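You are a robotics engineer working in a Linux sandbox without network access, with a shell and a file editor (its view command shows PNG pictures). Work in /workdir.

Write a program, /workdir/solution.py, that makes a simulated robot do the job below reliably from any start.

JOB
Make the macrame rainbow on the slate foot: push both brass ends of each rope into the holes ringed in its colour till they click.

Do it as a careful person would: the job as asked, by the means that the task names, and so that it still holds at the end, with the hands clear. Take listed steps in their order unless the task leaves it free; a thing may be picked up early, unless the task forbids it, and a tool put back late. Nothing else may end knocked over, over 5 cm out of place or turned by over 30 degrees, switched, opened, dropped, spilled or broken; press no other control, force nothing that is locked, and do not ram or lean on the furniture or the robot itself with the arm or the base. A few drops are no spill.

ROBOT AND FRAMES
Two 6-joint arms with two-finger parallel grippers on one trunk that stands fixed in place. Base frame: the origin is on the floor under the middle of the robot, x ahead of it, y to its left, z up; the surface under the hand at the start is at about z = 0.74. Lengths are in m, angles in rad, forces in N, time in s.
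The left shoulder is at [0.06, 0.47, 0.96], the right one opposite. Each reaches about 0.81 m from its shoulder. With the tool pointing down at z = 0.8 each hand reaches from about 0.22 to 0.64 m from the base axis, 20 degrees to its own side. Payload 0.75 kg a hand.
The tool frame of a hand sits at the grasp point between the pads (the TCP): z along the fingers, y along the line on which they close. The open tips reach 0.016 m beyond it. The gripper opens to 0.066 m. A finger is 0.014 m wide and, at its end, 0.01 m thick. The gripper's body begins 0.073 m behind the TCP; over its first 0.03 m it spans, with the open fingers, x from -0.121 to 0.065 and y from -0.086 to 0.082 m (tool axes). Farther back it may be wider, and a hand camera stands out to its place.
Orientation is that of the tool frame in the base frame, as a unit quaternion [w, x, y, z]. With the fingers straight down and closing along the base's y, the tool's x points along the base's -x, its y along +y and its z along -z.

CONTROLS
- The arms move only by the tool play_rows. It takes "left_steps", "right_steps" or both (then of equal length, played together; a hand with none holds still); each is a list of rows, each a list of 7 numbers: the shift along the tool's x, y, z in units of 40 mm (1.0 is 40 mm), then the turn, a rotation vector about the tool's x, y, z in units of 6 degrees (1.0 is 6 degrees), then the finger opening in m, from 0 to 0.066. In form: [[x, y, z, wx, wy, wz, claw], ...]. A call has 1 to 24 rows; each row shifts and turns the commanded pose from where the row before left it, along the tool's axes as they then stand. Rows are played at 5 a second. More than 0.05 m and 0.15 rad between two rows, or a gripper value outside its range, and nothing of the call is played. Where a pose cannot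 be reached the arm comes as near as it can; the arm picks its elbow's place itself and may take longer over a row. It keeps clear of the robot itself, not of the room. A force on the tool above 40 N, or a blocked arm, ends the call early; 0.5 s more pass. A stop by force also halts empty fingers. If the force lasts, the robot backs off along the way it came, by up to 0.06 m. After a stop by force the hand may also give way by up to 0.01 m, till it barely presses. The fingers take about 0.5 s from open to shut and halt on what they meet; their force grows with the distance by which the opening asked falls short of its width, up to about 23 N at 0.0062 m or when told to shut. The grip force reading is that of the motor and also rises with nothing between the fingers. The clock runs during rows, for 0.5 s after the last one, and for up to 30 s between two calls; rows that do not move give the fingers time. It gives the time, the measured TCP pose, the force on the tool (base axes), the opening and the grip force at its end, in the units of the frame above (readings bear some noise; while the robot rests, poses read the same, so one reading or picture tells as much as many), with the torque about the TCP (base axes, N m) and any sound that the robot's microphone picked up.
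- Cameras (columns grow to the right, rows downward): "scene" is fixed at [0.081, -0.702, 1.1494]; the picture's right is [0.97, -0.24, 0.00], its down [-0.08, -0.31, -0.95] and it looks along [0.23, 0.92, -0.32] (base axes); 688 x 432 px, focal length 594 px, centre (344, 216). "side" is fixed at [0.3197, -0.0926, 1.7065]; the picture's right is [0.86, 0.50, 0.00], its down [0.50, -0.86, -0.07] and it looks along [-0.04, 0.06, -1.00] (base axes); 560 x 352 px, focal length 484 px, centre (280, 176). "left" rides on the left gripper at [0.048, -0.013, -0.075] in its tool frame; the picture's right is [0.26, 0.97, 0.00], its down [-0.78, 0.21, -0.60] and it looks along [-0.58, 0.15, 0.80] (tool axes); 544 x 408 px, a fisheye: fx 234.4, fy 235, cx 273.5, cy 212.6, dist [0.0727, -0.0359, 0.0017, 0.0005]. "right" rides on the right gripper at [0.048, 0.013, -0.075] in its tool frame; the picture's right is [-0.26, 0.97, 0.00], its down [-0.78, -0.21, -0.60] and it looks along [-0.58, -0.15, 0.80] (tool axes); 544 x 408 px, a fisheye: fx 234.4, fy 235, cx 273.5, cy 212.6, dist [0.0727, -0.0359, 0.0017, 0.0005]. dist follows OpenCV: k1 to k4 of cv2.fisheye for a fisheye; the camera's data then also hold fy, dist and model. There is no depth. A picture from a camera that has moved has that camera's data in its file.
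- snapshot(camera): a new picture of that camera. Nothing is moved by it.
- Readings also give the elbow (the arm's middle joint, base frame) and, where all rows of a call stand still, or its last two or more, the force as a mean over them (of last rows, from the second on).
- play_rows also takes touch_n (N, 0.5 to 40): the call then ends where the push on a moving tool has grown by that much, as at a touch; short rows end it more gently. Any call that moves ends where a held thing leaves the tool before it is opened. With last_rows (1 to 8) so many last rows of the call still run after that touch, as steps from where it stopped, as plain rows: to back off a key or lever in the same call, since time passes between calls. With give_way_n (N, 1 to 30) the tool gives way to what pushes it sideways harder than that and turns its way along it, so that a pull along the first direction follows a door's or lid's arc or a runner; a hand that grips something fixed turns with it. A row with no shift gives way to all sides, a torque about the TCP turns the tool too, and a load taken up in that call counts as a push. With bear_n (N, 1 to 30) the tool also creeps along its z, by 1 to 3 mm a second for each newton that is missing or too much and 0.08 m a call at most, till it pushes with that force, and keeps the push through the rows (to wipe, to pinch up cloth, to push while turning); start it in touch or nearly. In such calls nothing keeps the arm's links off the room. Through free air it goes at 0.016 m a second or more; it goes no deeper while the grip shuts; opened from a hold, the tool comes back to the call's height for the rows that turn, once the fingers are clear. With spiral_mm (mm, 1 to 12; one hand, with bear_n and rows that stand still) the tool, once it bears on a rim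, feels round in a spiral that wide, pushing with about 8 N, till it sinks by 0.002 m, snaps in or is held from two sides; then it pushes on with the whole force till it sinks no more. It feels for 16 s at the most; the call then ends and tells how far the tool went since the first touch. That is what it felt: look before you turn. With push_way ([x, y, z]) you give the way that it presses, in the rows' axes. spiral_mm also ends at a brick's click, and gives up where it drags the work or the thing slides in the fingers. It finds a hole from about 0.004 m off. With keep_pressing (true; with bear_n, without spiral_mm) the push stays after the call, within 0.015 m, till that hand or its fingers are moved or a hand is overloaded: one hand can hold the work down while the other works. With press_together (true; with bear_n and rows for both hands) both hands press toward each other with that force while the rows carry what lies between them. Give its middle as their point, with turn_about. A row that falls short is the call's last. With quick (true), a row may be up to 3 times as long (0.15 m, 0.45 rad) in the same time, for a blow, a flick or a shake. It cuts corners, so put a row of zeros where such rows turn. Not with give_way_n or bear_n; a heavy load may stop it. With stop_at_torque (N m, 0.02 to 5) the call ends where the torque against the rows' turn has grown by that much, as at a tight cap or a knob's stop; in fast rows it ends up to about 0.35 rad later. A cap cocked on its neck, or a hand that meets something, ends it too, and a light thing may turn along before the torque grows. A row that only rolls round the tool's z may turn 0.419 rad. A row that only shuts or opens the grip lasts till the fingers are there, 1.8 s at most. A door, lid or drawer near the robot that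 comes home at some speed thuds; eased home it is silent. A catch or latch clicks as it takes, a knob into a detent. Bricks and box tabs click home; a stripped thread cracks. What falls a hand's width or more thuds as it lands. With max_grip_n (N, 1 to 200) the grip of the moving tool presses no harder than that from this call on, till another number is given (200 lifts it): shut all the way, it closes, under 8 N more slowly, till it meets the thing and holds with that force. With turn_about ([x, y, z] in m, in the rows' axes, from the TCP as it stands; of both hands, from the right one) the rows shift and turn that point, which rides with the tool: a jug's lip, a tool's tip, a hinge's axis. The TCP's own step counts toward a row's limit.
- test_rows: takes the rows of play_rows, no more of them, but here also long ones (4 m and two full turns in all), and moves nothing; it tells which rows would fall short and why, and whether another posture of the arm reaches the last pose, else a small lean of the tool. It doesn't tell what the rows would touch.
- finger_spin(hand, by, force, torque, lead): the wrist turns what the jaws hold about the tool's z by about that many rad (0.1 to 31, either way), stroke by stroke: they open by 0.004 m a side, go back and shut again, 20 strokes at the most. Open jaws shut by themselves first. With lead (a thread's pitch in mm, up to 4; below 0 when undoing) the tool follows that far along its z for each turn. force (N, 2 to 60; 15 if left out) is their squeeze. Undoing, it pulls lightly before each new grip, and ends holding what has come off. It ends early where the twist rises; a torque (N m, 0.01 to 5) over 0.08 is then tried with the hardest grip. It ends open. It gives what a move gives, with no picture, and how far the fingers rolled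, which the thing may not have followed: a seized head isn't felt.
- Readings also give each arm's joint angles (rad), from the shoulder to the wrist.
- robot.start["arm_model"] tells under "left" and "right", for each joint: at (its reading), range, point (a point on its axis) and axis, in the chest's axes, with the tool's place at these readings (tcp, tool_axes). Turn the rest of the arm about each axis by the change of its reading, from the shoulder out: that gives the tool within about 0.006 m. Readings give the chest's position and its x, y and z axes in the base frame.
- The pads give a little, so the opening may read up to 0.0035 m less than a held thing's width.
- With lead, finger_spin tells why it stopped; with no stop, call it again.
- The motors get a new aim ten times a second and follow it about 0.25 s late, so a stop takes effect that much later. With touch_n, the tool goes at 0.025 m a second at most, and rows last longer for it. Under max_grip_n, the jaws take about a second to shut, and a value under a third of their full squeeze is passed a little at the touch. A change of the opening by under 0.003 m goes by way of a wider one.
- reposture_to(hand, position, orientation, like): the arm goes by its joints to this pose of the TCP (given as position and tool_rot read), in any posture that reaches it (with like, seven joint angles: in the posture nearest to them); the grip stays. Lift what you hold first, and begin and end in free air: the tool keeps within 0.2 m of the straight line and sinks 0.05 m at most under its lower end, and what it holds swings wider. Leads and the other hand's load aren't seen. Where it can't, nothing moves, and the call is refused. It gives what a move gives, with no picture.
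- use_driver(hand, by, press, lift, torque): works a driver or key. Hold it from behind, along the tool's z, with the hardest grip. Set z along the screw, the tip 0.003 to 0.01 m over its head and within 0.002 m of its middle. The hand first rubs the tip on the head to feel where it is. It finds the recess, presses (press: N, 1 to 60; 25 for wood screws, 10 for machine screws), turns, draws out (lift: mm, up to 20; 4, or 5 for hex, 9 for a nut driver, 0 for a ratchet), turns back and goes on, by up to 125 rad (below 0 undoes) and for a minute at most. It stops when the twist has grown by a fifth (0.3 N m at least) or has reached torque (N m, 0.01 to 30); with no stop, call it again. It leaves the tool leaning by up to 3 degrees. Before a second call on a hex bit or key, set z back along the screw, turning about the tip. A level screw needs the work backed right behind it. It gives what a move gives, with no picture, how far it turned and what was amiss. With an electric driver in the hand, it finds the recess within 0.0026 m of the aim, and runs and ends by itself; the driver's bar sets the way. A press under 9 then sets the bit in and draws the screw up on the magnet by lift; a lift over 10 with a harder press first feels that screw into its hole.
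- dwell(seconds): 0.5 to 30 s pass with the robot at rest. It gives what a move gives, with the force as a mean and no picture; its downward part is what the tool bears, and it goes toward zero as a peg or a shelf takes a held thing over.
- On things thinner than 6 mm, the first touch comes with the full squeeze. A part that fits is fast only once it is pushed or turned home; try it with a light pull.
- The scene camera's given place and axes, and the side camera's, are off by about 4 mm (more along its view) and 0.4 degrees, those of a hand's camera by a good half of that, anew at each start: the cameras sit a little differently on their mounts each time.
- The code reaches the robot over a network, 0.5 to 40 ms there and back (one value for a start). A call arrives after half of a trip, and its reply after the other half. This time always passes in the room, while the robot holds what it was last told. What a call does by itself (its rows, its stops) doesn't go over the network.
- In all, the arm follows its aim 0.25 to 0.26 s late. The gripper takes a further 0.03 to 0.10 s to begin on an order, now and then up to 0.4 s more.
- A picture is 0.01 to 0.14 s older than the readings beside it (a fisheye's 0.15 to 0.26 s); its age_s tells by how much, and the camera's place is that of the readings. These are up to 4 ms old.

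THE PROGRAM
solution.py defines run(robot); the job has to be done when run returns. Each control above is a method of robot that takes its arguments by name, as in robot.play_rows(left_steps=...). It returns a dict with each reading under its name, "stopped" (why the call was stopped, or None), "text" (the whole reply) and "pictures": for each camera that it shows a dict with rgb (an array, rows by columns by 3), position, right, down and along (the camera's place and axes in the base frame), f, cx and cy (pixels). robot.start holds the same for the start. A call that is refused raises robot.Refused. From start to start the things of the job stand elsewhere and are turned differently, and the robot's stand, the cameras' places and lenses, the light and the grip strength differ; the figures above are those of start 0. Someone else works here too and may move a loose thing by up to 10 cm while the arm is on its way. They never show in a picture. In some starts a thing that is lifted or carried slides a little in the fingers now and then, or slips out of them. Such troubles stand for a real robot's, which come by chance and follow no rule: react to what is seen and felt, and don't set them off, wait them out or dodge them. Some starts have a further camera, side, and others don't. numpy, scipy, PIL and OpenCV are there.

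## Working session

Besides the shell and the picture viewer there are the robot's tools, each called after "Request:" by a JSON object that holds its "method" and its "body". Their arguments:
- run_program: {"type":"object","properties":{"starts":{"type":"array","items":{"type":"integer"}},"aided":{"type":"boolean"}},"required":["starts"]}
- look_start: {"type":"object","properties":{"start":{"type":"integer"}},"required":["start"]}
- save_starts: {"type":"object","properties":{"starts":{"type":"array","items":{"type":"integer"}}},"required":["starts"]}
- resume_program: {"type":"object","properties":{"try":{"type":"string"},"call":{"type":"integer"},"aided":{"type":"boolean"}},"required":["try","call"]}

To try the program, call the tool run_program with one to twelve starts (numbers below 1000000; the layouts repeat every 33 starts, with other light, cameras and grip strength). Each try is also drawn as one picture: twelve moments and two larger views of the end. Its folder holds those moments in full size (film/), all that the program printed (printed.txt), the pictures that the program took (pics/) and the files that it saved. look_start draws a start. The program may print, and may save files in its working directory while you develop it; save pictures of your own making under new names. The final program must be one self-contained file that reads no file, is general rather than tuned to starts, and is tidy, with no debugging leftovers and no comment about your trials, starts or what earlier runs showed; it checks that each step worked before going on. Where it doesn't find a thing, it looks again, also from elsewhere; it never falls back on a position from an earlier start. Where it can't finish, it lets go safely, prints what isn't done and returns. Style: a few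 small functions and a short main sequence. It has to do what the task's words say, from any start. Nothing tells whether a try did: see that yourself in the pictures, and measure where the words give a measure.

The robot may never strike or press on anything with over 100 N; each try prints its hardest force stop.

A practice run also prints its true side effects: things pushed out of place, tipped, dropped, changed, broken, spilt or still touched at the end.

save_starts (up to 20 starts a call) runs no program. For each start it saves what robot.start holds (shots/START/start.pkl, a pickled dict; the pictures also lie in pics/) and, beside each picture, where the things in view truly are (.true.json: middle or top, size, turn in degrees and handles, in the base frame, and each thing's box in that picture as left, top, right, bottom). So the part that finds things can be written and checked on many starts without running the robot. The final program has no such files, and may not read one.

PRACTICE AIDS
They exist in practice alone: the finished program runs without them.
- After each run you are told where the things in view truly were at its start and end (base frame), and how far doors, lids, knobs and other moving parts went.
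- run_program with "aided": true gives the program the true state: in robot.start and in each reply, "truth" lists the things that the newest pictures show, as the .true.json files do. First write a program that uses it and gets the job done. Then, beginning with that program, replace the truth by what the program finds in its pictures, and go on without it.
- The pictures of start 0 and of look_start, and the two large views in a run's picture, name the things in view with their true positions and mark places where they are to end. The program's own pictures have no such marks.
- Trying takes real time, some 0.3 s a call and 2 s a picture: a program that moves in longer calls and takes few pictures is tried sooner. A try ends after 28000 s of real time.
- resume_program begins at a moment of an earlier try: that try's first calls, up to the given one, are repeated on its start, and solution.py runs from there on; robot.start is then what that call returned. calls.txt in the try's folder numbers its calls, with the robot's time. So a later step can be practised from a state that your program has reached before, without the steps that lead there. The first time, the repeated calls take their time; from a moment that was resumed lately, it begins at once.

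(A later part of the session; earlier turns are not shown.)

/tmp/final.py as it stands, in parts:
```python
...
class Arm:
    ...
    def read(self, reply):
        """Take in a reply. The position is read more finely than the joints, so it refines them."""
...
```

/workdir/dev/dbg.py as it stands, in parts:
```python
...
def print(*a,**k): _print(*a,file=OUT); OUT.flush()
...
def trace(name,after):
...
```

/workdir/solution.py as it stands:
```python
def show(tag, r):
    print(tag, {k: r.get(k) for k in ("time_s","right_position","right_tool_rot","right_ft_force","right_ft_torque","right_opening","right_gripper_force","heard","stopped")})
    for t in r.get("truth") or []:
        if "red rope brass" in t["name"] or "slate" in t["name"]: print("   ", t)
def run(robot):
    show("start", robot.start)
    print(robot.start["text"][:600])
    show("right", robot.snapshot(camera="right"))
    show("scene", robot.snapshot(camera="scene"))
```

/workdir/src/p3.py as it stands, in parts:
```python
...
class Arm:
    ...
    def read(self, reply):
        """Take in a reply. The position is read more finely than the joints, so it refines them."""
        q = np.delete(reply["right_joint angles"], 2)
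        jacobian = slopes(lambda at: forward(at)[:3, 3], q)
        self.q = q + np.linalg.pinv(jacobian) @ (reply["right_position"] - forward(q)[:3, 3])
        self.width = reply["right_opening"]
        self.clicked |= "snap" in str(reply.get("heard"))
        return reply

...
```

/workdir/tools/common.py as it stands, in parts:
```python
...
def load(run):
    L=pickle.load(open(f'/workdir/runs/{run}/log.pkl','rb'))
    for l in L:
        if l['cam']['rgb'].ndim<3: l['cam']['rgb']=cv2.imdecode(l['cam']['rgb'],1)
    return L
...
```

Request:
{"method": "resume_program", "body": {"try": "037_start26", "call": 114, "aided": true}}

```text
start 26: the program ran to its end; ended at 143 s after 2 calls; force stops 0; side effects: rb red rope b is still touched; picture: runs/038_start26/film.png
truly, at the start (base frame, m): blue rope middle [0.348, -0.103, 0.747]; blue rope brass end middle [0.344, -0.04, 0.748], turned -16.0 degrees; blue rope brass end middle [0.383, -0.05, 0.748], turned 166.0 degrees; yellow rope middle [0.291, -0.245, 0.747]; yellow rope brass end middle [0.277, -0.163, 0.753], turned 85.0 degrees; yellow rope brass end middle [0.315, -0.163, 0.748], turned -180.0 degrees; red rope middle [0.258, -0.072, 0.747]; red rope brass end middle [0.188, 0.01, 0.748], turned 34.0 degrees; red rope brass end middle [0.223, 0.029, 0.748], turned -151.0 degrees; rainbow picture card middle [0.407, 0.169, 0.803], turned -111.0 degrees; slate rainbow foot middle [0.493, -0.093, 0.756], turned -91.0 degrees; white cord middle [0.616, -0.238, 0.741]; maroon cord middle [0.616, 0.048, 0.741]
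truly, at the end (base frame, m): blue rope middle [0.379, -0.112, 0.747]; blue rope brass end middle [0.341, -0.06, 0.748], turned 17.0 degrees; blue rope brass end middle [0.386, -0.047, 0.748], turned -168.0 degrees; yellow rope middle [0.405, -0.41, 0.747]; yellow rope brass end middle [0.389, -0.306, 0.748], turned 176.0 degrees; yellow rope brass end middle [0.506, -0.386, 0.748], turned -60.0 degrees; red rope middle [0.513, -0.055, 0.844]; red rope brass end middle [0.437, -0.024, 0.753], turned 46.0 degrees; red rope brass end middle [0.494, 0.0, 0.788], turned 21.0 degrees; slate rainbow foot middle [0.493, -0.093, 0.756], turned -91.0 degrees; maroon cord middle [0.616, 0.048, 0.741]; rainbow picture card middle [0.407, 0.169, 0.803], turned -111.0 degrees; white cord middle [0.616, -0.238, 0.741]
t_ft_torque': [0.13, -0.16, 0.0], 'right_opening': 0.0141, 'right_gripper_force': 24.5, 'heard': None, 'stopped': None}
    {'name': 'red rope brass end', 'centre': [0.437, -0.024, 0.753], 'size': [0.015, 0.015, 0.04], 'yaw': 46.0, 'tilt': 55, 'foot_top_z': [0.733, 0.772]}
    {'name': 'red rope brass end', 'centre': [0.494, 0.0, 0.788], 'size': [0.015, 0.015, 0.04], 'yaw': 21.0, 'tilt': 1, 'foot_top_z': [0.768, 0.808]}
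    {'name': 'slate rainbow foot', 'centre': [0.493, -0.093, 0.756], 'size': [0.26, 0.075, 0.032], 'yaw': -91.0, 'tilt': 0, 'foot_top_z': [0.74, 0.772]}
time_s: 143.2
left_position: [0.2986, 0.4519, 1.0977]
left_tool_rot: [-0.007, 0.001, 1.0, 0.001]
left_ft_force: [0.0, 0.7, 0.2]
left_mean force: [-0.13, 0.2, -0.02]
left_ft_torque: [-0.01, 0.0, 0.06]
left_opening: 0.066
left_gripper_force: 0.0
left_joint angles: [0.075, -0.379, 0.0, 1.827, 0.0, 1.709, 0.072]
left_elbow: [0.0014, 0.474, 1.2615]
right_position: [0.4824, -0.0089, 0.8016]
right_tool_rot: [0.57, -0.164, 0.797, 0.114]
right_ft_force: [-0.7, -3.9, 4.8]
right_mean force: [-0.96, -4.24, 4.46]
right_ft_torque: [0.13, -0.16, 0.0]
right_opening: 0.0141
right_gripper_force: 24.5
right_join
right {'time_s': None, 'right_position': None, 'right_tool_rot': None, 'right_ft_force': None, 'right_ft_torque': None, 'right_opening': None, 'right_gripper_force': None, 'heard': None, 'stopped': None}
    {'name': 'red rope brass end', 'centre': [0.437, -0.024, 0.753], 'size': [0.015, 0.015, 0.04], 'yaw': 46.0, 'tilt': 55, 'foot_top_z': [0.733, 0.772]}
    {'name': 'red rope brass end', 'centre': [0.494, 0.0, 0.788], 'size': [0.015, 0.015, 0.04], 'yaw': 21.0, 'tilt': 1, 'foot_top_z': [0.768, 0.808]}
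    {'name': 'slate rainbow foot', 'centre': [0.493, -0.093, 0.756], 'size': [0.26, 0.075, 0.032], 'yaw': -91.0, 'tilt': 0, 'foot_top_z': [0.74, 0.772]}
scene {'time_s': None, 'right_position': None, 'right_tool_rot': None, 'right_ft_force': None, 'right_ft_torque': None, 'right_opening': None, 'right_gripper_force': None, 'heard': None, 'stopped': None}
    {'name': 'red rope brass end', 'centre': [0.437, -0.024, 0.753], 'size': [0.015, 0.015, 0.04], 'yaw': 46.0, 'tilt': 55, 'foot_top_z': [0.733, 0.772]}
    {'name': 'red rope brass end', 'centre': [0.494, 0.0, 0.788], 'size': [0.015, 0.015, 0.04], 'yaw': 21.0, 'tilt': 1, 'foot_top_z': [0.768, 0.808]}
    {'name': 'slate rainbow foot', 'centre': [0.493, -0.093, 0.756], 'size': [0.26, 0.075, 0.032], 'yaw': -91.0, 'tilt': 0, 'foot_top_z': [0.74, 0.772]}
```

Request:
{"method": "resume_program", "body": {"try": "037_start26", "call": 115, "aided": true}}

```text
start 26: the program ran to its end; ended at 149 s after 2 calls; force stops 0; side effects: rb red rope b is still touched; rb red rope is still touched; picture: runs/039_start26/film.png
truly, at the start (base frame, m): blue rope middle [0.348, -0.103, 0.747]; blue rope brass end middle [0.344, -0.04, 0.748], turned -16.0 degrees; blue rope brass end middle [0.383, -0.05, 0.748], turned 166.0 degrees; yellow rope middle [0.291, -0.245, 0.747]; yellow rope brass end middle [0.277, -0.163, 0.753], turned 85.0 degrees; yellow rope brass end middle [0.315, -0.163, 0.748], turned -180.0 degrees; red rope middle [0.258, -0.072, 0.747]; red rope brass end middle [0.188, 0.01, 0.748], turned 34.0 degrees; red rope brass end middle [0.223, 0.029, 0.748], turned -151.0 degrees; rainbow picture card middle [0.407, 0.169, 0.803], turned -111.0 degrees; slate rainbow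 foot middle [0.493, -0.093, 0.756], turned -91.0 degrees; white cord middle [0.616, -0.238, 0.741]; maroon cord middle [0.616, 0.048, 0.741]
truly, at the end (base frame, m): blue rope middle [0.379, -0.112, 0.747]; blue rope brass end middle [0.341, -0.06, 0.748], turned 17.0 degrees; blue rope brass end middle [0.386, -0.047, 0.748], turned -168.0 degrees; yellow rope middle [0.405, -0.41, 0.747]; yellow rope brass end middle [0.389, -0.306, 0.748], turned 176.0 degrees; yellow rope brass end middle [0.506, -0.386, 0.748], turned -60.0 degrees; red rope middle [0.525, -0.051, 0.835]; red rope brass end middle [0.437, -0.025, 0.752], turned 47.0 degrees; red rope brass end middle [0.496, 0.0, 0.782], turned 23.0 degrees; slate rainbow foot middle [0.493, -0.093, 0.756], turned -91.0 degrees; maroon cord middle [0.616, 0.048, 0.741]; rainbow picture card middle [0.407, 0.169, 0.803], turned -111.0 degrees; white cord middle [0.616, -0.238, 0.741]
t_torque': [-0.02, -0.43, -0.09], 'right_opening': 0.0141, 'right_gripper_force': 24.5, 'heard': None, 'stopped': None}
    {'name': 'red rope brass end', 'centre': [0.437, -0.025, 0.752], 'size': [0.015, 0.015, 0.04], 'yaw': 47.0, 'tilt': 57, 'foot_top_z': [0.733, 0.772]}
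    {'name': 'red rope brass end', 'centre': [0.496, 0.0, 0.782], 'size': [0.015, 0.015, 0.04], 'yaw': 23.0, 'tilt': 7, 'foot_top_z': [0.761, 0.803]}
    {'name': 'slate rainbow foot', 'centre': [0.493, -0.093, 0.756], 'size': [0.26, 0.075, 0.032], 'yaw': -91.0, 'tilt': 0, 'foot_top_z': [0.74, 0.772]}
time_s: 148.5
left_position: [0.2986, 0.4519, 1.0977]
left_tool_rot: [-0.007, 0.001, 1.0, 0.001]
left_ft_force: [0.0, 0.7, 0.2]
left_mean force: [-0.01, 0.04, 0.0]
left_ft_torque: [-0.01, 0.0, 0.06]
left_opening: 0.066
left_gripper_force: 0.0
left_joint angles: [0.075, -0.379, 0.0, 1.827, 0.0, 1.709, 0.072]
left_elbow: [0.0014, 0.474, 1.2615]
right_position: [0.487, -0.0076, 0.7921]
right_tool_rot: [0.587, -0.158, 0.785, 0.119]
right_ft_force: [-4.1, -6.7, 21.6]
right_mean force: [-4.5, -6.57, 17.48]
right_ft_torque: [-0.02, -0.43, -0.09]
right_opening: 0.0141
right_gripper_force: 24.5
right_j
right {'time_s': None, 'right_position': None, 'right_tool_rot': None, 'right_ft_force': None, 'right_ft_torque': None, 'right_opening': None, 'right_gripper_force': None, 'heard': None, 'stopped': None}
    {'name': 'red rope brass end', 'centre': [0.437, -0.025, 0.752], 'size': [0.015, 0.015, 0.04], 'yaw': 47.0, 'tilt': 57, 'foot_top_z': [0.733, 0.772]}
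    {'name': 'red rope brass end', 'centre': [0.496, 0.0, 0.782], 'size': [0.015, 0.015, 0.04], 'yaw': 23.0, 'tilt': 7, 'foot_top_z': [0.761, 0.803]}
    {'name': 'slate rainbow foot', 'centre': [0.493, -0.093, 0.756], 'size': [0.26, 0.075, 0.032], 'yaw': -91.0, 'tilt': 0, 'foot_top_z': [0.74, 0.772]}
scene {'time_s': None, 'right_position': None, 'right_tool_rot': None, 'right_ft_force': None, 'right_ft_torque': None, 'right_opening': None, 'right_gripper_force': None, 'heard': None, 'stopped': None}
    {'name': 'red rope brass end', 'centre': [0.437, -0.025, 0.752], 'size': [0.015, 0.015, 0.04], 'yaw': 47.0, 'tilt': 57, 'foot_top_z': [0.733, 0.772]}
    {'name': 'red rope brass end', 'centre': [0.496, 0.0, 0.782], 'size': [0.015, 0.015, 0.04], 'yaw': 23.0, 'tilt': 7, 'foot_top_z': [0.761, 0.803]}
    {'name': 'slate rainbow foot', 'centre': [0.493, -0.093, 0.756], 'size': [0.26, 0.075, 0.032], 'yaw': -91.0, 'tilt': 0, 'foot_top_z': [0.74, 0.772]}
```

Request:
{"method": "resume_program", "body": {"try": "037_start26", "call": 117, "aided": true}}

```text
start 26: the program ran to its end; ended at 159 s after 2 calls; force stops 0; side effects: rb red rope b is still touched; rb red rope is still touched; picture: runs/040_start26/film.png
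truly, at the start (base frame, m): blue rope middle [0.348, -0.103, 0.747]; blue rope brass end middle [0.344, -0.04, 0.748], turned -16.0 degrees; blue rope brass end middle [0.383, -0.05, 0.748], turned 166.0 degrees; yellow rope middle [0.291, -0.245, 0.747]; yellow rope brass end middle [0.277, -0.163, 0.753], turned 85.0 degrees; yellow rope brass end middle [0.315, -0.163, 0.748], turned -180.0 degrees; red rope middle [0.258, -0.072, 0.747]; red rope brass end middle [0.188, 0.01, 0.748], turned 34.0 degrees; red rope brass end middle [0.223, 0.029, 0.748], turned -151.0 degrees; rainbow picture card middle [0.407, 0.169, 0.803], turned -111.0 degrees; slate rainbow foot middle [0.493, -0.093, 0.756], turned -91.0 degrees; white cord middle [0.616, -0.238, 0.741]; maroon cord middle [0.616, 0.048, 0.741]
truly, at the end (base frame, m): blue rope middle [0.379, -0.112, 0.747]; blue rope brass end middle [0.341, -0.06, 0.748], turned 17.0 degrees; blue rope brass end middle [0.386, -0.047, 0.748], turned -167.0 degrees; yellow rope middle [0.405, -0.41, 0.747]; yellow rope brass end middle [0.389, -0.306, 0.748], turned 176.0 degrees; yellow rope brass end middle [0.506, -0.386, 0.748], turned -60.0 degrees; red rope middle [0.509, -0.056, 0.84]; red rope brass end middle [0.433, -0.027, 0.752], turned 51.0 degrees; red rope brass end middle [0.492, -0.001, 0.784], turned 26.0 degrees; slate rainbow foot middle [0.493, -0.093, 0.756], turned -91.0 degrees; maroon cord middle [0.616, 0.048, 0.741]; rainbow picture card middle [0.407, 0.169, 0.803], turned -111.0 degrees; white cord middle [0.616, -0.238, 0.741]
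ue': [-0.14, -0.48, -0.18], 'right_opening': 0.0141, 'right_gripper_force': 24.5, 'heard': None, 'stopped': None}
    {'name': 'red rope brass end', 'centre': [0.433, -0.027, 0.752], 'size': [0.015, 0.015, 0.04], 'yaw': 51.0, 'tilt': 58, 'foot_top_z': [0.733, 0.77]}
    {'name': 'red rope brass end', 'centre': [0.492, -0.001, 0.784], 'size': [0.015, 0.015, 0.04], 'yaw': 26.0, 'tilt': 7, 'foot_top_z': [0.763, 0.805]}
    {'name': 'slate rainbow foot', 'centre': [0.493, -0.093, 0.756], 'size': [0.26, 0.075, 0.032], 'yaw': -91.0, 'tilt': 0, 'foot_top_z': [0.74, 0.772]}
time_s: 159.1
left_position: [0.2986, 0.4519, 1.0977]
left_tool_rot: [-0.007, 0.001, 1.0, 0.001]
left_ft_force: [0.0, 0.8, 0.2]
left_mean force: [-0.03, 0.06, 0.0]
left_ft_torque: [-0.01, 0.0, 0.06]
left_opening: 0.066
left_gripper_force: 0.0
left_joint angles: [0.075, -0.379, 0.0, 1.827, 0.0, 1.709, 0.072]
left_elbow: [0.0014, 0.474, 1.2615]
right_position: [0.4809, -0.01, 0.7901]
right_tool_rot: [0.588, -0.184, 0.779, 0.115]
right_ft_force: [5.9, 6.8, 24.9]
right_mean force: [5.55, 5.24, 25.53]
right_ft_torque: [-0.14, -0.48, -0.18]
right_opening: 0.0141
right_gripper_force: 24.5
right_joint
right {'time_s': None, 'right_position': None, 'right_tool_rot': None, 'right_ft_force': None, 'right_ft_torque': None, 'right_opening': None, 'right_gripper_force': None, 'heard': None, 'stopped': None}
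    {'name': 'red rope brass end', 'centre': [0.433, -0.027, 0.752], 'size': [0.015, 0.015, 0.04], 'yaw': 51.0, 'tilt': 58, 'foot_top_z': [0.733, 0.77]}
    {'name': 'red rope brass end', 'centre': [0.492, -0.001, 0.784], 'size': [0.015, 0.015, 0.04], 'yaw': 26.0, 'tilt': 7, 'foot_top_z': [0.763, 0.805]}
    {'name': 'slate rainbow foot', 'centre': [0.493, -0.093, 0.756], 'size': [0.26, 0.075, 0.032], 'yaw': -91.0, 'tilt': 0, 'foot_top_z': [0.74, 0.772]}
scene {'time_s': None, 'right_position': None, 'right_tool_rot': None, 'right_ft_force': None, 'right_ft_torque': None, 'right_opening': None, 'right_gripper_force': None, 'heard': None, 'stopped': None}
    {'name': 'red rope brass end', 'centre': [0.433, -0.027, 0.752], 'size': [0.015, 0.015, 0.04], 'yaw': 51.0, 'tilt': 58, 'foot_top_z': [0.733, 0.77]}
    {'name': 'red rope brass end', 'centre': [0.492, -0.001, 0.784], 'size': [0.015, 0.015, 0.04], 'yaw': 26.0, 'tilt': 7, 'foot_top_z': [0.763, 0.805]}
    {'name': 'slate rainbow foot', 'centre': [0.493, -0.093, 0.756], 'size': [0.26, 0.075, 0.032], 'yaw': -91.0, 'tilt': 0, 'foot_top_z': [0.74, 0.772]}
```

Request:
{"method": "resume_program", "body": {"try": "037_start26", "call": 141, "aided": true}}

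```text
start 26: the program ran to its end; ended at 190 s after 2 calls; force stops 0; side effects: rb red rope b is still touched; picture: runs/041_start26/film.png
truly, at the start (base frame, m): blue rope middle [0.348, -0.103, 0.747]; blue rope brass end middle [0.344, -0.04, 0.748], turned -16.0 degrees; blue rope brass end middle [0.383, -0.05, 0.748], turned 166.0 degrees; yellow rope middle [0.291, -0.245, 0.747]; yellow rope brass end middle [0.277, -0.163, 0.753], turned 85.0 degrees; yellow rope brass end middle [0.315, -0.163, 0.748], turned -180.0 degrees; red rope middle [0.258, -0.072, 0.747]; red rope brass end middle [0.188, 0.01, 0.748], turned 34.0 degrees; red rope brass end middle [0.223, 0.029, 0.748], turned -151.0 degrees; rainbow picture card middle [0.407, 0.169, 0.803], turned -111.0 degrees; slate rainbow foot middle [0.493, -0.093, 0.756], turned -91.0 degrees; white cord middle [0.616, -0.238, 0.741]; maroon cord middle [0.616, 0.048, 0.741]
truly, at the end (base frame, m): blue rope middle [0.372, -0.116, 0.747]; blue rope brass end middle [0.34, -0.061, 0.748], turned 12.0 degrees; blue rope brass end middle [0.379, -0.053, 0.748], turned -167.0 degrees; yellow rope middle [0.405, -0.41, 0.747]; yellow rope brass end middle [0.389, -0.306, 0.748], turned 176.0 degrees; yellow rope brass end middle [0.506, -0.386, 0.748], turned -60.0 degrees; red rope middle [0.506, -0.055, 0.852]; red rope brass end middle [0.436, -0.035, 0.754], turned 44.0 degrees; red rope brass end middle [0.491, -0.001, 0.786], turned 24.0 degrees; slate rainbow foot middle [0.492, -0.093, 0.756], turned -90.0 degrees; maroon cord middle [0.616, 0.048, 0.741]; rainbow picture card middle [0.407, 0.169, 0.803], turned -111.0 degrees; white cord middle [0.616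, -0.238, 0.741]
que': [0.01, 0.1, 0.11], 'right_opening': 0.0142, 'right_gripper_force': 24.5, 'heard': None, 'stopped': None}
    {'name': 'red rope brass end', 'centre': [0.436, -0.035, 0.754], 'size': [0.015, 0.015, 0.04], 'yaw': 44.0, 'tilt': 48, 'foot_top_z': [0.733, 0.775]}
    {'name': 'red rope brass end', 'centre': [0.491, -0.001, 0.786], 'size': [0.015, 0.015, 0.04], 'yaw': 24.0, 'tilt': 2, 'foot_top_z': [0.766, 0.807]}
    {'name': 'slate rainbow foot', 'centre': [0.492, -0.093, 0.756], 'size': [0.26, 0.075, 0.032], 'yaw': -90.0, 'tilt': 0, 'foot_top_z': [0.74, 0.772]}
time_s: 189.6
left_position: [0.2986, 0.4519, 1.0978]
left_tool_rot: [-0.006, 0.001, 1.0, 0.001]
left_ft_force: [-0.1, 0.8, 0.2]
left_mean force: [-0.13, 0.16, -0.02]
left_ft_torque: [-0.01, 0.0, 0.06]
left_opening: 0.066
left_gripper_force: 0.0
left_joint angles: [0.075, -0.38, 0.0, 1.827, 0.0, 1.709, 0.072]
left_elbow: [0.0014, 0.474, 1.2615]
right_position: [0.4798, -0.008, 0.7961]
right_tool_rot: [0.435, -0.219, 0.867, 0.11]
right_ft_force: [-2.5, -4.1, 1.6]
right_mean force: [-2.61, -4.2, 1.02]
right_ft_torque: [0.01, 0.1, 0.11]
right_opening: 0.0142
right_gripper_force: 24.5
right_joint 
right {'time_s': None, 'right_position': None, 'right_tool_rot': None, 'right_ft_force': None, 'right_ft_torque': None, 'right_opening': None, 'right_gripper_force': None, 'heard': None, 'stopped': None}
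    {'name': 'red rope brass end', 'centre': [0.436, -0.035, 0.754], 'size': [0.015, 0.015, 0.04], 'yaw': 44.0, 'tilt': 48, 'foot_top_z': [0.733, 0.775]}
    {'name': 'red rope brass end', 'centre': [0.491, -0.001, 0.786], 'size': [0.015, 0.015, 0.04], 'yaw': 24.0, 'tilt': 2, 'foot_top_z': [0.766, 0.807]}
    {'name': 'slate rainbow foot', 'centre': [0.492, -0.093, 0.756], 'size': [0.26, 0.075, 0.032], 'yaw': -90.0, 'tilt': 0, 'foot_top_z': [0.74, 0.772]}
scene {'time_s': None, 'right_position': None, 'right_tool_rot': None, 'right_ft_force': None, 'right_ft_torque': None, 'right_opening': None, 'right_gripper_force': None, 'heard': None, 'stopped': None}
    {'name': 'red rope brass end', 'centre': [0.436, -0.035, 0.754], 'size': [0.015, 0.015, 0.04], 'yaw': 44.0, 'tilt': 48, 'foot_top_z': [0.733, 0.775]}
    {'name': 'red rope brass end', 'centre': [0.491, -0.001, 0.786], 'size': [0.015, 0.015, 0.04], 'yaw': 24.0, 'tilt': 2, 'foot_top_z': [0.766, 0.807]}
    {'name': 'slate rainbow foot', 'centre': [0.492, -0.093, 0.756], 'size': [0.26, 0.075, 0.032], 'yaw': -90.0, 'tilt': 0, 'foot_top_z': [0.74, 0.772]}
```

Request:
{"method": "resume_program", "body": {"try": "037_start26", "call": 144, "aided": true}}

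```text
start 26: the program ran to its end; ended at 206 s after 2 calls; force stops 0; side effects: rb foot is still touched; rb red rope b is still touched; rb red rope is still touched; picture: runs/042_start26/film.png
truly, at the start (base frame, m): blue rope middle [0.348, -0.103, 0.747]; blue rope brass end middle [0.344, -0.04, 0.748], turned -16.0 degrees; blue rope brass end middle [0.383, -0.05, 0.748], turned 166.0 degrees; yellow rope middle [0.291, -0.245, 0.747]; yellow rope brass end middle [0.277, -0.163, 0.753], turned 85.0 degrees; yellow rope brass end middle [0.315, -0.163, 0.748], turned -180.0 degrees; red rope middle [0.258, -0.072, 0.747]; red rope brass end middle [0.188, 0.01, 0.748], turned 34.0 degrees; red rope brass end middle [0.223, 0.029, 0.748], turned -151.0 degrees; rainbow picture card middle [0.407, 0.169, 0.803], turned -111.0 degrees; slate rainbow foot middle [0.493, -0.093, 0.756], turned -91.0 degrees; white cord middle [0.616, -0.238, 0.741]; maroon cord middle [0.616, 0.048, 0.741]
truly, at the end (base frame, m): blue rope middle [0.372, -0.116, 0.747]; blue rope brass end middle [0.34, -0.061, 0.748], turned 12.0 degrees; blue rope brass end middle [0.379, -0.053, 0.748], turned -167.0 degrees; yellow rope middle [0.405, -0.41, 0.747]; yellow rope brass end middle [0.389, -0.306, 0.748], turned 176.0 degrees; yellow rope brass end middle [0.506, -0.386, 0.748], turned -60.0 degrees; red rope middle [0.514, -0.054, 0.842]; red rope brass end middle [0.434, -0.04, 0.752], turned 56.0 degrees; red rope brass end middle [0.491, -0.001, 0.782], turned 30.0 degrees; slate rainbow foot middle [0.492, -0.093, 0.756], turned -90.0 degrees; maroon cord middle [0.616, 0.048, 0.741]; rainbow picture card middle [0.407, 0.169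, 0.803], turned -111.0 degrees; white cord middle [0.616, -0.238, 0.741]
que': [0.31, -0.34, -0.09], 'right_opening': 0.0141, 'right_gripper_force': 24.5, 'heard': None, 'stopped': None}
    {'name': 'red rope brass end', 'centre': [0.434, -0.04, 0.752], 'size': [0.015, 0.015, 0.04], 'yaw': 56.0, 'tilt': 56, 'foot_top_z': [0.733, 0.772]}
    {'name': 'red rope brass end', 'centre': [0.491, -0.001, 0.782], 'size': [0.015, 0.015, 0.04], 'yaw': 30.0, 'tilt': 3, 'foot_top_z': [0.761, 0.802]}
    {'name': 'slate rainbow foot', 'centre': [0.492, -0.093, 0.756], 'size': [0.26, 0.075, 0.032], 'yaw': -90.0, 'tilt': 0, 'foot_top_z': [0.74, 0.772]}
time_s: 205.6
left_position: [0.2986, 0.452, 1.0978]
left_tool_rot: [-0.006, 0.001, 1.0, 0.001]
left_ft_force: [-0.1, 0.8, 0.2]
left_mean force: [-0.07, 0.08, -0.01]
left_ft_torque: [-0.01, 0.0, 0.06]
left_opening: 0.066
left_gripper_force: 0.0
left_joint angles: [0.075, -0.38, 0.0, 1.827, 0.0, 1.709, 0.072]
left_elbow: [0.0014, 0.474, 1.2615]
right_position: [0.4823, -0.0083, 0.7829]
right_tool_rot: [0.496, -0.22, 0.831, 0.12]
right_ft_force: [3.4, 4.5, 24.4]
right_mean force: [1.68, 1.72, 26.05]
right_ft_torque: [0.31, -0.34, -0.09]
right_opening: 0.0141
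right_gripper_force: 24.5
right_joint
right {'time_s': None, 'right_position': None, 'right_tool_rot': None, 'right_ft_force': None, 'right_ft_torque': None, 'right_opening': None, 'right_gripper_force': None, 'heard': None, 'stopped': None}
    {'name': 'red rope brass end', 'centre': [0.434, -0.04, 0.752], 'size': [0.015, 0.015, 0.04], 'yaw': 56.0, 'tilt': 56, 'foot_top_z': [0.733, 0.772]}
    {'name': 'red rope brass end', 'centre': [0.491, -0.001, 0.782], 'size': [0.015, 0.015, 0.04], 'yaw': 30.0, 'tilt': 3, 'foot_top_z': [0.761, 0.802]}
    {'name': 'slate rainbow foot', 'centre': [0.492, -0.093, 0.756], 'size': [0.26, 0.075, 0.032], 'yaw': -90.0, 'tilt': 0, 'foot_top_z': [0.74, 0.772]}
scene {'time_s': None, 'right_position': None, 'right_tool_rot': None, 'right_ft_force': None, 'right_ft_torque': None, 'right_opening': None, 'right_gripper_force': None, 'heard': None, 'stopped': None}
    {'name': 'red rope brass end', 'centre': [0.434, -0.04, 0.752], 'size': [0.015, 0.015, 0.04], 'yaw': 56.0, 'tilt': 56, 'foot_top_z': [0.733, 0.772]}
    {'name': 'red rope brass end', 'centre': [0.491, -0.001, 0.782], 'size': [0.015, 0.015, 0.04], 'yaw': 30.0, 'tilt': 3, 'foot_top_z': [0.761, 0.802]}
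    {'name': 'slate rainbow foot', 'centre': [0.492, -0.093, 0.756], 'size': [0.26, 0.075, 0.032], 'yaw': -90.0, 'tilt': 0, 'foot_top_z': [0.74, 0.772]}
```

```bash
cd /workdir && cp final_037.py solution.py; python - <<'EOF'
import glob,re,collections
C=collections.Counter()
for f in sorted(glob.glob('runs/03[1-6]*/trace.txt')):
    bears=[]; last=''; hold=''; head=''
    for l in open(f):
        if 'bear F' in l: bears.append(l.strip())
        if 'enter_hole' in l: last=l.strip()
        if 'check_hold' in l: hold=l.strip()
        if 'carry_' in l: head=l.strip()
        if re.search(r'\] press (True|False)',l):
            ok='True' in l; C[(len(bears),ok)]+=1
            if len(bears)>1 or not ok:
                print(f.split('/')[1],bears[0].split(']')[0][1:],len(bears),ok,l.split('depth')[1].split('(')[0],'|',re.sub(r'.*probe','p',last)[:18],'|',re.sub(r'.*check_hold c','',hold)[:30],'|',re.sub(r'.*carry_','',head)[:20],'|',' '.join(re.sub(r'.*F ','',b).split(' z')[0].replace(' ','') for b in bears))
            bears=[]
print(C)
EOF
cat dev/e9.py | head -60
```

```text
031_start0 190 2 True  18.1  | p -1.0 depth 4.3 t |  [ 4.5  0.4 11.6] ang 62.6 yaw | first heading 16 sid | [-8.2,-9.2,22.1] [3.0,6.1,20.8]
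031_start10 410 2 True  16.3  | p -1.0 depth 6.4 t |  [ 5.9  0.5 11.7] ang 63.0 yaw | first heading 0 side | [-2.5,-0.8,20.9] [5.4,6.4,20.9]
031_start10 459 2 True  16.1  | p -1.0 depth 6.4 t |  [ 8.7  0.2 12.6] ang 62.1 yaw | second heading 0 (8. | [-2.0,-2.5,21.8] [4.1,3.3,20.2]
031_start14 121 2 True  21.4  | p -1.0 depth 5.6 t |  [ 3.1  0.2 11.9] ang 61.8 yaw | first heading 0 side | [-4.7,-1.7,19.9] [1.5,-2.2,25.6]
031_start14 186 2 True  20.2  | p -1.0 depth 7.0 t |  [ 2.1  0.1 11.3] ang 67.9 yaw | second heading 0 (7. | [-2.6,-5.8,20.5] [3.5,-0.9,21.4]
031_start14 312 5 False  18.3  | p -1.0 depth 6.4 t |  [ 5.4  0.6 10.8] ang 70.2 yaw | second heading 0 (8. | [-5.2,-5.5,22.5] [1.6,-1.6,22.0] [-1.6,-2.0,6.3] [-4.1,-3.5,7.7] [-3.0,-2.3,8.2]
031_start21 169 3 True  21.6  | p -1.0 depth 7.3 t |  [4.8 0.4 8.6] ang 64.2 yaw -0 | second heading 0 (11 | [-4.1,-5.2,22.5] [6.9,1.8,23.9] [6.1,-1.3,24.5]
031_start44 575 3 True  18.0  | p -1.0 depth 6.2 t |  [ 6.5  0.5 10.3] ang 63.3 yaw | second heading 0 (6. | [-5.3,-6.0,20.2] [2.5,-4.0,21.3] [3.6,-3.0,20.7]
031_start48 441 2 True  18.9  | p -1.0 depth 5.8 t |  [ 4.5  0.4 15.2] ang 65.4 yaw | second heading 0 (8. | [-4.4,-5.7,22.2] [5.3,2.5,20.2]
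031_start52 417 3 True  14.8  | p -1.0 depth 6.2 t |  [ 7.5  0.6 10.2] ang 58.4 yaw | second heading -8 (6 | [-3.9,-4.0,20.5] [2.7,-1.8,21.4] [-3.1,-4.0,21.7]
031_start53 101 3 True  15.2  | p -1.0 depth 4.3 t |  [ 5.7  0.5 11. ] ang 60.5 yaw | first heading 0 side | [-1.9,-1.5,18.0] [6.5,3.8,21.8] [-0.9,-2.9,24.4]
031_start53 434 2 True  14.7  | p -1.0 depth 6.6 t |  [ 3.4  0.1 10.5] ang 67.2 yaw | second heading 4 (7. | [-4.8,-4.4,21.0] [4.6,1.3,22.9]
032_start10 112 3 True  16.8  | p -1.0 depth 3.7 t |  [ 5.2  0.3 11.8] ang 63.8 yaw | first heading 0 side | [-3.1,-1.2,20.9] [5.1,6.6,22.2] [1.4,-3.7,25.7]
032_start10 390 2 True  20.0  | p -1.0 depth 4.5 t |  [ 4.1  0.6 10.7] ang 72.5 yaw | second heading 0 (13 | [-4.0,-2.6,22.1] [4.4,4.5,21.8]
032_start15 192 2 True  21.6  | p -1.0 depth 4.1 t |  [ 2.9 -0.  12.2] ang 70.1 yaw | second heading 0 (13 | [-1.6,-1.1,17.2] [5.8,3.0,21.6]
032_start15 541 2 True  24.9  | p -1.0 depth 3.5 t |  [ 5.   0.5 14.7] ang 61.0 yaw | first heading 0 side | [-3.3,-4.4,20.8] [6.1,1.0,19.0]
032_start17 668 2 True  14.2  | p -1.0 depth 3.7 t |  [ 4.6 -0.1 13.4] ang 57.6 yaw | first heading -4 sid | [-2.6,-6.2,21.1] [4.6,-3.2,20.6]
032_start3 79 3 True  14.7  | p -1.0 depth 6.6 t |  [4.8 0.3 9.8] ang 63.9 yaw -0 | first heading 0 side | [-3.7,-5.3,21.3] [2.9,-3.4,21.6] [1.8,-4.9,22.9]
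032_start3 430 2 True  14.9  | p -1.0 depth 5.4 t |  [ 5.6  0.5 12.2] ang 61.5 yaw | first heading 0 side | [-4.3,-6.0,21.1] [5.3,1.4,16.6]
032_start3 487 3 True  15.0  | p -1.0 depth 4.0 t |  [5.3 0.6 8. ] ang 63.4 yaw -0 | second heading 4 (4. | [-2.3,-4.8,21.2] [1.3,-3.9,20.8] [-1.5,-4.3,22.0]
032_start33 187 5 False  22.1  | p -1.0 depth 3.9 t |  [ 3.9  0.5 10.9] ang 59.8 yaw | first heading 16 sid | [-6.4,-7.2,20.9] [6.3,9.6,20.1] [6.9,11.8,22.1] [14.8,18.2,24.2] [8.7,14.8,21.7]
032_start33 211 5 False  22.0  | p -1.0 depth 3.9 t |  [ 3.9  0.5 10.9] ang 59.8 yaw | first heading 16 sid | [-6.4,-7.7,19.6] [5.8,9.3,21.3] [1.9,8.8,25.8] [9.0,9.5,24.1] [10.2,17.7,23.6]
032_start37 553 2 True  23.8  | p -1.0 depth 5.6 t |  [ 4.   0.3 14.5] ang 75.9 yaw | second heading 0 (5. | [-1.3,-1.5,21.0] [5.4,-1.3,21.2]
032_start43 369 2 True  23.5  | p -1.0 depth 3.0 t |  [12.7  0.7 15.9] ang 57.6 yaw | second heading 0 (11 | [-2.2,-0.9,20.6] [1.5,3.5,22.5]
032_start5 585 4 False  22.2  | p -1.0 depth 4.9 t |  [ 4.   0.2 12.1] ang 61.0 yaw | first heading -4 sid | [0.4,-2.9,19.9] [7.0,1.6,23.0] [0.8,-4.4,22.6] [-2.5,-1.6,1.3]
032_start5 608 5 False  19.0  | p -1.0 depth 4.9 t |  [ 4.   0.2 12.1] ang 61.0 yaw | first heading -4 sid | [-2.4,-3.7,22.0] [6.1,-0.3,21.8] [4.5,-6.4,22.9] [6.8,-4.0,23.5] [4.0,-5.6,23.5]
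032_start6 434 3 True  15.5  | p -1.0 depth 5.3 t |  [ 6.9  0.7 10.7] ang 59.4 yaw | first heading 0 side | [-3.9,-4.5,21.0] [8.5,2.4,23.9] [0.6,-3.8,26.1]
032_start6 492 3 True  21.1  | p -1.0 depth 6.5 t |  [ 4.1  0.6 13. ] ang 71.9 yaw | second heading 0 (7. | [-3.5,-5.3,21.8] [4.0,0.0,23.5] [0.7,-0.5,5.0]
032_start8 72 2 True  21.3  | p -1.0 depth 6.3 t |  [ 3.5  0.4 12.7] ang 60.1 yaw | first heading 0 side | [-4.3,-3.6,21.2] [5.8,4.5,21.3]
032_start8 289 2 True  15.5  | p -1.0 depth 5.4 t |  [ 4.3  0.5 10.9] ang 60.4 yaw | second heading 0 (10 | [-4.0,-2.9,20.7] [3.5,2.0,22.9]
033_start15 501 2 True  13.7  | p -1.7 depth 5.6 t |  [ 2.  -0.  15.2] ang 61.4 yaw | first heading 0 side | [-1.6,-3.0,22.3] [6.1,3.5,21.0]
033_start33 380 2 True  18.8  | p -1.7 depth 3.7 t |  [ 3.1 -0.  14.6] ang 67.9 yaw | first heading 16 sid | [-0.1,1.6,19.7] [8.7,11.0,20.6]
033_start36 438 3 False  10.4  | p -1.7 depth 5.4 t |  [ 3.7  0.  13.7] ang 62.4 yaw | first heading 0 side | [-1.5,-2.6,20.3] [4.1,-2.8,20.2] [-2.6,-7.3,22.6]
033_start43 711 3 False  15.9  | p -1.7 depth 4.3 t |  [ 3.7  0.  13.8] ang 63.8 yaw | first heading -0 sid | [1.2,-0.1,19.7] [6.9,5.5,22.7] [3.0,-2.7,24.3]
034_start37 443 3 False  9.3  | p -1.7 depth 4.4 t |  [ 3.1  0.  14. ] ang 61.7 yaw | first heading 0 side | [0.8,-5.2,21.1] [8.0,-0.1,20.7] [5.6,-6.1,21.8]
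034_start49 161 3 True  15.6  | p -1.7 depth 3.6 t |  [ 5.1  0.  12.5] ang 51.4 yaw | first heading -0 sid | [-3.7,-3.3,20.6] [5.5,4.3,21.9] [2.4,-3.3,23.0]
035_start68 625 2 True  16.6  | p 0.5 depth 4.3 ti |  [ 5.8  0.  15.9] ang 58.3 yaw | first heading -0 sid | [1.4,-1.8,17.9] [4.0,-1.6,20.7]
035_start78 210 2 True  21.3  | p -1.7 depth 5.6 t |  [13.4  0.  15.5] ang 60.6 yaw | first heading -0 sid | [-3.0,-4.2,21.0] [5.6,0.4,20.0]
035_start81 318 2 True  17.2  | p -1.7 depth 4.4 t |  [ 4.   0.  10.2] ang 60.0 yaw | first heading 4 side | [-2.4,-5.7,20.8] [4.3,-1.4,20.3]
035_start83 589 3 False  11.5  | p -1.7 depth 4.1 t |  [ 4.9 -0.  13.9] ang 60.7 yaw | first heading -0 sid | [-0.5,-3.3,20.2] [5.0,-2.5,22.3] [4.8,-5.8,22.8]
036_start101 87 2 True  19.5  | p -1.7 depth 3.9 t |  [ 4.6  0.  14.1] ang 62.7 yaw | first heading 20 sid | [-1.6,-3.0,21.0] [4.3,0.9,23.1]
036_start102 166 2 True  15.4  | p -1.7 depth 6.4 t |  [ 4.5 -0.  10.1] ang 64.8 yaw | second heading 12 (5 | [-2.9,-7.7,20.5] [5.3,3.3,20.2]
036_start70 518 3 False  7.3  | p 0.5 depth 5.0 ti |  [ 2.7  0.  13. ] ang 59.8 yaw | first heading -0 sid | [-1.1,-3.5,20.8] [5.4,-1.1,22.4] [4.8,-3.4,23.3]
036_start70 539 3 False  10.7  | p -2.5 depth 3.1 t |  [ 2.6 -0.  12.9] ang 60.9 yaw | first heading -0 sid | [1.1,-6.5,21.3] [8.4,-2.1,20.9] [3.0,-7.1,23.8]
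Counter({(1, True): 375, (2, True): 23, (3, True): 10, (3, False): 6, (5, False): 4, (4, False): 1})
def run(robot):
    park_left_hand(robot); arm=Arm(robot)
    def go(q,show=True):
        q=np.array(q,float)
        try: arm.set_joints(q); r='ok' if np.abs(arm.q-q).max()<0.1 else 'OTHER %s'%arm.q.round(2)
        except robot.Refused as e: r='REFUSED'
        if show or r!='ok': _print(q.round(2).tolist(),r)
    A=np.array([0.732,-0.136,2.103,0.999,0.418,0.604]); B=np.array([0.913,-0.083,2.137,1.444,-0.328,-0.306]); C=np.array([1.094,-0.029,2.172,1.889,-1.074,-1.216])
    H=np.array([0.552,-0.189,2.068,0.554,1.165,1.513])
    def home(): go(H,False); go(A,False)
    home(); go(B); go(C); _print('--'); home(); go(C); go(B); go(A); _print('-- small steps'); home()
    for s in np.linspace(0,2,11)[1:]: go(A+s*(B-A))
    _print('-- q5 only')
    for q4,q6 in ((0,0),(0.7,0),(1.4,0),(1.4,-1.2),(-1.0,1.0),(2.2,-2),(-2.4,2.2)):
        for q5 in (1.0,0.4,-0.33,-0.8,0.4,1.0): go([0.9,-0.1,2.0,q4,q5,q6],q5 in(-0.33,))
```

```bash
cd /workdir && cat > dev/jam.py <<'EOF'
import numpy as np
from scipy.spatial.transform import Rotation
X,Y,Z=np.eye(3)
class Clicked(Exception): pass
class H:
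    def __init__(s,robot,colour,centre,ang):
        s.robot=robot; s.r=robot.start; s.colour=colour
        s.axis=np.array([np.sin(np.radians(ang)),0,np.cos(np.radians(ang))]); s.centre=np.array(centre)/1000; s.tip=s.centre+0.027*s.axis
        s.back=np.cross(Y,s.axis)   # level, towards the wrist
        s.R0=s.R(); s.p0=np.array(s.r['right_position']); s.show('start')
    def R(s): w,*v=s.r['right_tool_rot']; return Rotation.from_quat([*v,w]).as_matrix()
    def show(s,tag):
        T=s.robot.snapshot(camera='right')['truth']
        f=[t for t in T if 'slate' in t['name']]
        P=[t for t in T if t['name'].startswith(s.colour+' rope brass') and t['tilt']<20 and t['centre'][2]>0.775]
        p=np.array(s.r['right_position']); P.sort(key=lambda t:np.linalg.norm(t['centre']-p))
        B=s.R0@np.column_stack([-s.back,-Y,-s.axis])
        print('%-8s'%tag,(P[0]['centre'],P[0]['tilt'],P[0]['yaw']) if P else None,'tcp',((p-s.p0)@B*1000).round(1),'rot',np.degrees(Rotation.from_matrix(s.R()@s.R0.T).as_rotvec()@B).round(1),'F',(np.array(s.r['right_ft_force'])@B).round(0),s.r.get('heard') or '',s.r.get('stopped') or '')
    def rows(s,tag,rows,**k):
        s.r=s.robot.play_rows(right_steps=np.array(rows,float).tolist(),**k); s.show(tag)
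        if 'snap' in str(s.r.get('heard')): raise Clicked
    def row(s,back=0,side=0,down=0,twist=0,pitch=0,roll=0,claw=0):
        return [*((back*s.back+side*Y+down*s.axis)/40),*((twist*s.axis+pitch*Y+roll*s.back)/6),claw]
    def bear(s,tag,rows,n=20,lean=0,give=1):
        way=s.axis+lean*s.back; k=dict(give_way_n=give) if give else {}
        s.rows(tag,rows,bear_n=n,push_way=(way/np.linalg.norm(way)).tolist(),turn_about=s.tip.tolist(),**k)
    def relax(s):
        s.r=s.robot.reposture_to(hand='right',position=s.r['right_position'],orientation=s.r['right_tool_rot'],like=s.r['right_joint angles']); s.show('relax')
def run(robot):
    h=H(robot,*CASE)
    try: go(h)
    except Clicked: print('CLICK')
EOF
cat > jam.sh <<'EOF'
#!/bin/bash
cd /workdir; (cat dev/jam.py; echo "CASE=$1"; echo "def go(h):"; echo "$2" | sed 's/^/    /') > solution.py; python -m py_compile solution.py
EOF
chmod +x jam.sh; python - <<'EOF'
exec(open('/workdir/tools/common.py').read())
import json
j=json.load(open('runs/037_start26/pics/131_right.json')); print(j)
EOF
./jam.sh "('red',(4,0,13),62)" "for k in range(10): h.bear('p',[h.row()]*4)
for k in range(4): h.bear('tw',[h.row(twist=1.5*(1,-1,-1,1)[k])]*8)"
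```

```text
{'position': [0.395, -0.0328, 0.7875], 'right': [-0.2981, 0.928, 0.2236], 'down': [-0.2026, -0.2904, 0.9352], 'along': [0.9328, 0.2335, 0.2746], 'f': 234.4, 'cx': 273.5, 'cy': 212.6, 'fy': 235.0, 'dist': [0.0727, -0.0359, 0.0017, 0.0005], 'model': 'fisheye', 'age_s': 0.186}
```

Request:
{"method": "resume_program", "body": {"try": "037_start26", "call": 114, "aided": true}}

```text
start 26: the program ran to its end; ended at 165 s after 29 calls; force stops 0; side effects: rb red rope b is still touched; rb red rope is still touched; picture: runs/043_start26/film.png
truly, at the start (base frame, m): blue rope middle [0.348, -0.103, 0.747]; blue rope brass end middle [0.344, -0.04, 0.748], turned -16.0 degrees; blue rope brass end middle [0.383, -0.05, 0.748], turned 166.0 degrees; yellow rope middle [0.291, -0.245, 0.747]; yellow rope brass end middle [0.277, -0.163, 0.753], turned 85.0 degrees; yellow rope brass end middle [0.315, -0.163, 0.748], turned -180.0 degrees; red rope middle [0.258, -0.072, 0.747]; red rope brass end middle [0.188, 0.01, 0.748], turned 34.0 degrees; red rope brass end middle [0.223, 0.029, 0.748], turned -151.0 degrees; rainbow picture card middle [0.407, 0.169, 0.803], turned -111.0 degrees; slate rainbow foot middle [0.493, -0.093, 0.756], turned -91.0 degrees; white cord middle [0.616, -0.238, 0.741]; maroon cord middle [0.616, 0.048, 0.741]
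truly, at the end (base frame, m): blue rope middle [0.379, -0.112, 0.747]; blue rope brass end middle [0.341, -0.06, 0.748], turned 17.0 degrees; blue rope brass end middle [0.386, -0.047, 0.748], turned -168.0 degrees; yellow rope middle [0.405, -0.41, 0.747]; yellow rope brass end middle [0.389, -0.306, 0.748], turned 176.0 degrees; yellow rope brass end middle [0.506, -0.386, 0.748], turned -60.0 degrees; red rope middle [0.532, -0.047, 0.829]; red rope brass end middle [0.435, -0.03, 0.753], turned 53.0 degrees; red rope brass end middle [0.496, 0.0, 0.782], turned 25.0 degrees; slate rainbow foot middle [0.493, -0.093, 0.756], turned -91.0 degrees; maroon cord middle [0.616, 0.048, 0.741]; rainbow picture card middle [0.407, 0.169, 0.803], turned -111.0 degrees; white cord middle [0.616, -0.238, 0.741]
start    ([0.494, 0.0, 0.788], 1, 21.0) tcp [0. 0. 0.] rot [0. 0. 0.] F [-1.  3.  5.]  
p        ([0.496, 0.001, 0.783], 9, 24.0) tcp [ 4.2 -0.1 -8.2] rot [-0.1  1.4 -0.3] F [-11.   8.  20.]  
p        ([0.496, 0.0, 0.783], 10, 24.0) tcp [ 4.7  0.4 -9.3] rot [ 0.1  2.3 -0.3] F [-7.  6. 20.]  
p        ([0.496, 0.0, 0.783], 10, 24.0) tcp [ 4.9  0.6 -9.7] rot [ 0.6  2.7 -0.3] F [-7.  6. 22.]  
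p        ([0.496, 0.0, 0.783], 10, 24.0) tcp [ 4.9  0.8 -9.8] rot [0.6 2.8 0. ] F [-4.  3. 18.]  
p        ([0.496, 0.0, 0.783], 10, 24.0) tcp [  5.1   0.8 -10. ] rot [0.7 2.9 0.1] F [-7.  5. 23.]  
p        ([0.496, 0.0, 0.783], 10, 24.0) tcp [  5.    0.9 -10. ] rot [1.  2.7 0.1] F [-4.  4. 21.]  
p        ([0.496, 0.0, 0.783], 10, 24.0) tcp [  5.    0.9 -10. ] rot [0.9 2.4 0.1] F [-6.  5. 22.]  
p        ([0.497, 0.0, 0.783], 10, 24.0) tcp [  5.1   1.  -10. ] rot [1.2 2.2 0.1] F [-4.  4. 22.]  
p        ([0.497, 0.0, 0.783], 10, 24.0) tcp [  5.2   1.  -10.3] rot [1.5 1.9 0.2] F [-3.  3. 22.]  
p        ([0.497, 0.0, 0.783], 10, 24.0) tcp [  5.4   0.9 -10.5] rot [1.5 1.4 0.2] F [-7.  5. 24.]  
tw       ([0.497, -0.001, 0.783], 9, 15.0) tcp [  5.1  -0.  -10.7] rot [  1.7  -1.2 -10.8] F [-1.  5. 23.]  
tw       ([0.496, 0.0, 0.782], 9, 22.0) tcp [  5.5   0.7 -12.1] rot [ 1.5 -1.6 -0.1] F [-2.  1. 21.]  
tw       ([0.496, 0.001, 0.782], 10, 32.0) tcp [  6.5   2.1 -13.4] rot [ 2.3 -2.2 11.8] F [-5.  3. 24.]  
tw       ([0.496, 0.0, 0.782], 8, 25.0) tcp [  5.2   0.6 -13.3] rot [ 1.7 -4.2  1.1] F [ 0.  4. 23.]
```

```bash
cd /workdir && ./jam.sh "('red',(4,0,13),62)" "for n in (3,6,9,12,16,20,20): h.bear('p%d'%n,[h.row()]*4,n=n,lean=0.3)"
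```

```text
(no output)
```

Request:
{"method": "resume_program", "body": {"try": "037_start26", "call": 114, "aided": true}}

```text
start 26: the program ran to its end; ended at 150 s after 11 calls; force stops 0; side effects: rb red rope b is still touched; rb red rope is still touched; picture: runs/044_start26/film.png
truly, at the start (base frame, m): blue rope middle [0.348, -0.103, 0.747]; blue rope brass end middle [0.344, -0.04, 0.748], turned -16.0 degrees; blue rope brass end middle [0.383, -0.05, 0.748], turned 166.0 degrees; yellow rope middle [0.291, -0.245, 0.747]; yellow rope brass end middle [0.277, -0.163, 0.753], turned 85.0 degrees; yellow rope brass end middle [0.315, -0.163, 0.748], turned -180.0 degrees; red rope middle [0.258, -0.072, 0.747]; red rope brass end middle [0.188, 0.01, 0.748], turned 34.0 degrees; red rope brass end middle [0.223, 0.029, 0.748], turned -151.0 degrees; rainbow picture card middle [0.407, 0.169, 0.803], turned -111.0 degrees; slate rainbow foot middle [0.493, -0.093, 0.756], turned -91.0 degrees; white cord middle [0.616, -0.238, 0.741]; maroon cord middle [0.616, 0.048, 0.741]
truly, at the end (base frame, m): blue rope middle [0.379, -0.112, 0.747]; blue rope brass end middle [0.341, -0.06, 0.748], turned 17.0 degrees; blue rope brass end middle [0.386, -0.047, 0.748], turned -168.0 degrees; yellow rope middle [0.405, -0.41, 0.747]; yellow rope brass end middle [0.389, -0.306, 0.748], turned 176.0 degrees; yellow rope brass end middle [0.506, -0.386, 0.748], turned -60.0 degrees; red rope middle [0.515, -0.053, 0.839]; red rope brass end middle [0.437, -0.025, 0.752], turned 46.0 degrees; red rope brass end middle [0.494, -0.001, 0.778], turned 21.0 degrees; slate rainbow foot middle [0.493, -0.093, 0.756],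 turned -91.0 degrees; maroon cord middle [0.616, 0.048, 0.741]; rainbow picture card middle [0.407, 0.169, 0.803], turned -111.0 degrees; white cord middle [0.616, -0.238, 0.741]
start    ([0.494, 0.0, 0.788], 1, 21.0) tcp [0. 0. 0.] rot [0. 0. 0.] F [-1.  3.  5.]  
p3       ([0.494, 0.0, 0.787], 1, 21.0) tcp [-0.1  0.  -0.9] rot [ 0.  -0.1  0. ] F [-3.  4.  8.]  
p6       ([0.494, 0.0, 0.785], 1, 22.0) tcp [-0.4  0.1 -3.5] rot [-0.2  0.   0.2] F [-1.  2.  7.]  
p9       ([0.494, 0.0, 0.783], 1, 22.0) tcp [-0.8  0.1 -5.2] rot [-0.2  0.6 -0. ] F [-6.  5. 13.]  
p12      ([0.494, -0.001, 0.782], 1, 21.0) tcp [-1.   0.5 -5.9] rot [ 0.1  1.  -0.2] F [-4.  5. 13.]  
p16      ([0.494, -0.001, 0.778], 0, 21.0) tcp [ -2.    0.4 -10.4] rot [ 0.2  1.2 -0.3] F [-0.  3. 13.] snap 
CLICK
```

```bash
cd /workdir && for c in 036_start70:518 036_start70:539 034_start37:443 035_start83:589 033_start36:438 033_start43:711 034_start49:161 036_start102:166 036_start101:87 035_start78:210 035_start81:318 033_start33:380; do r=${c%:*}; n=${c#*:}; echo -n "$c: "; awk -v n=$n '{d=$2-p;p=$2; if($1>=n-1&&$1<=n+1) printf "%s(%.1f) ",$1,d}' runs/$r/calls.txt; grep -B400 "\[$n\] bear" runs/$r/trace.txt | grep loose_ends | tail -1 | awk '{print $5}'; done; ./jam.sh "('blue',(2.7,0,13),60)" "for n in (4,8,12,16,20,23,23): h.bear('p%d'%n,[h.row()]*4,n=n,lean=0.3)"
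```

```text
036_start70:518: 517(1.5) 518(5.4) 519(5.3) blue
036_start70:539: 538(1.5) 539(5.4) 540(5.3) blue
034_start37:443: 442(1.9) 443(5.3) 444(5.3) blue
035_start83:589: 588(1.5) 589(5.3) 590(5.4) blue
033_start36:438: 437(2.0) 438(5.3) 439(5.3) blue
033_start43:711: 710(1.7) 711(5.4) 712(5.3) blue
034_start49:161: 160(1.6) 161(5.3) 162(5.3) red
036_start102:166: 165(2.0) 166(5.3) 167(5.4) red
036_start101:87: 86(2.1) 87(5.3) 88(5.3) red
035_start78:210: 209(1.7) 210(5.3) 211(5.3) yellow
035_start81:318: 317(1.9) 318(5.4) 319(5.3) yellow
033_start33:380: 379(2.3) 380(5.4) 381(5.3) yellow
```

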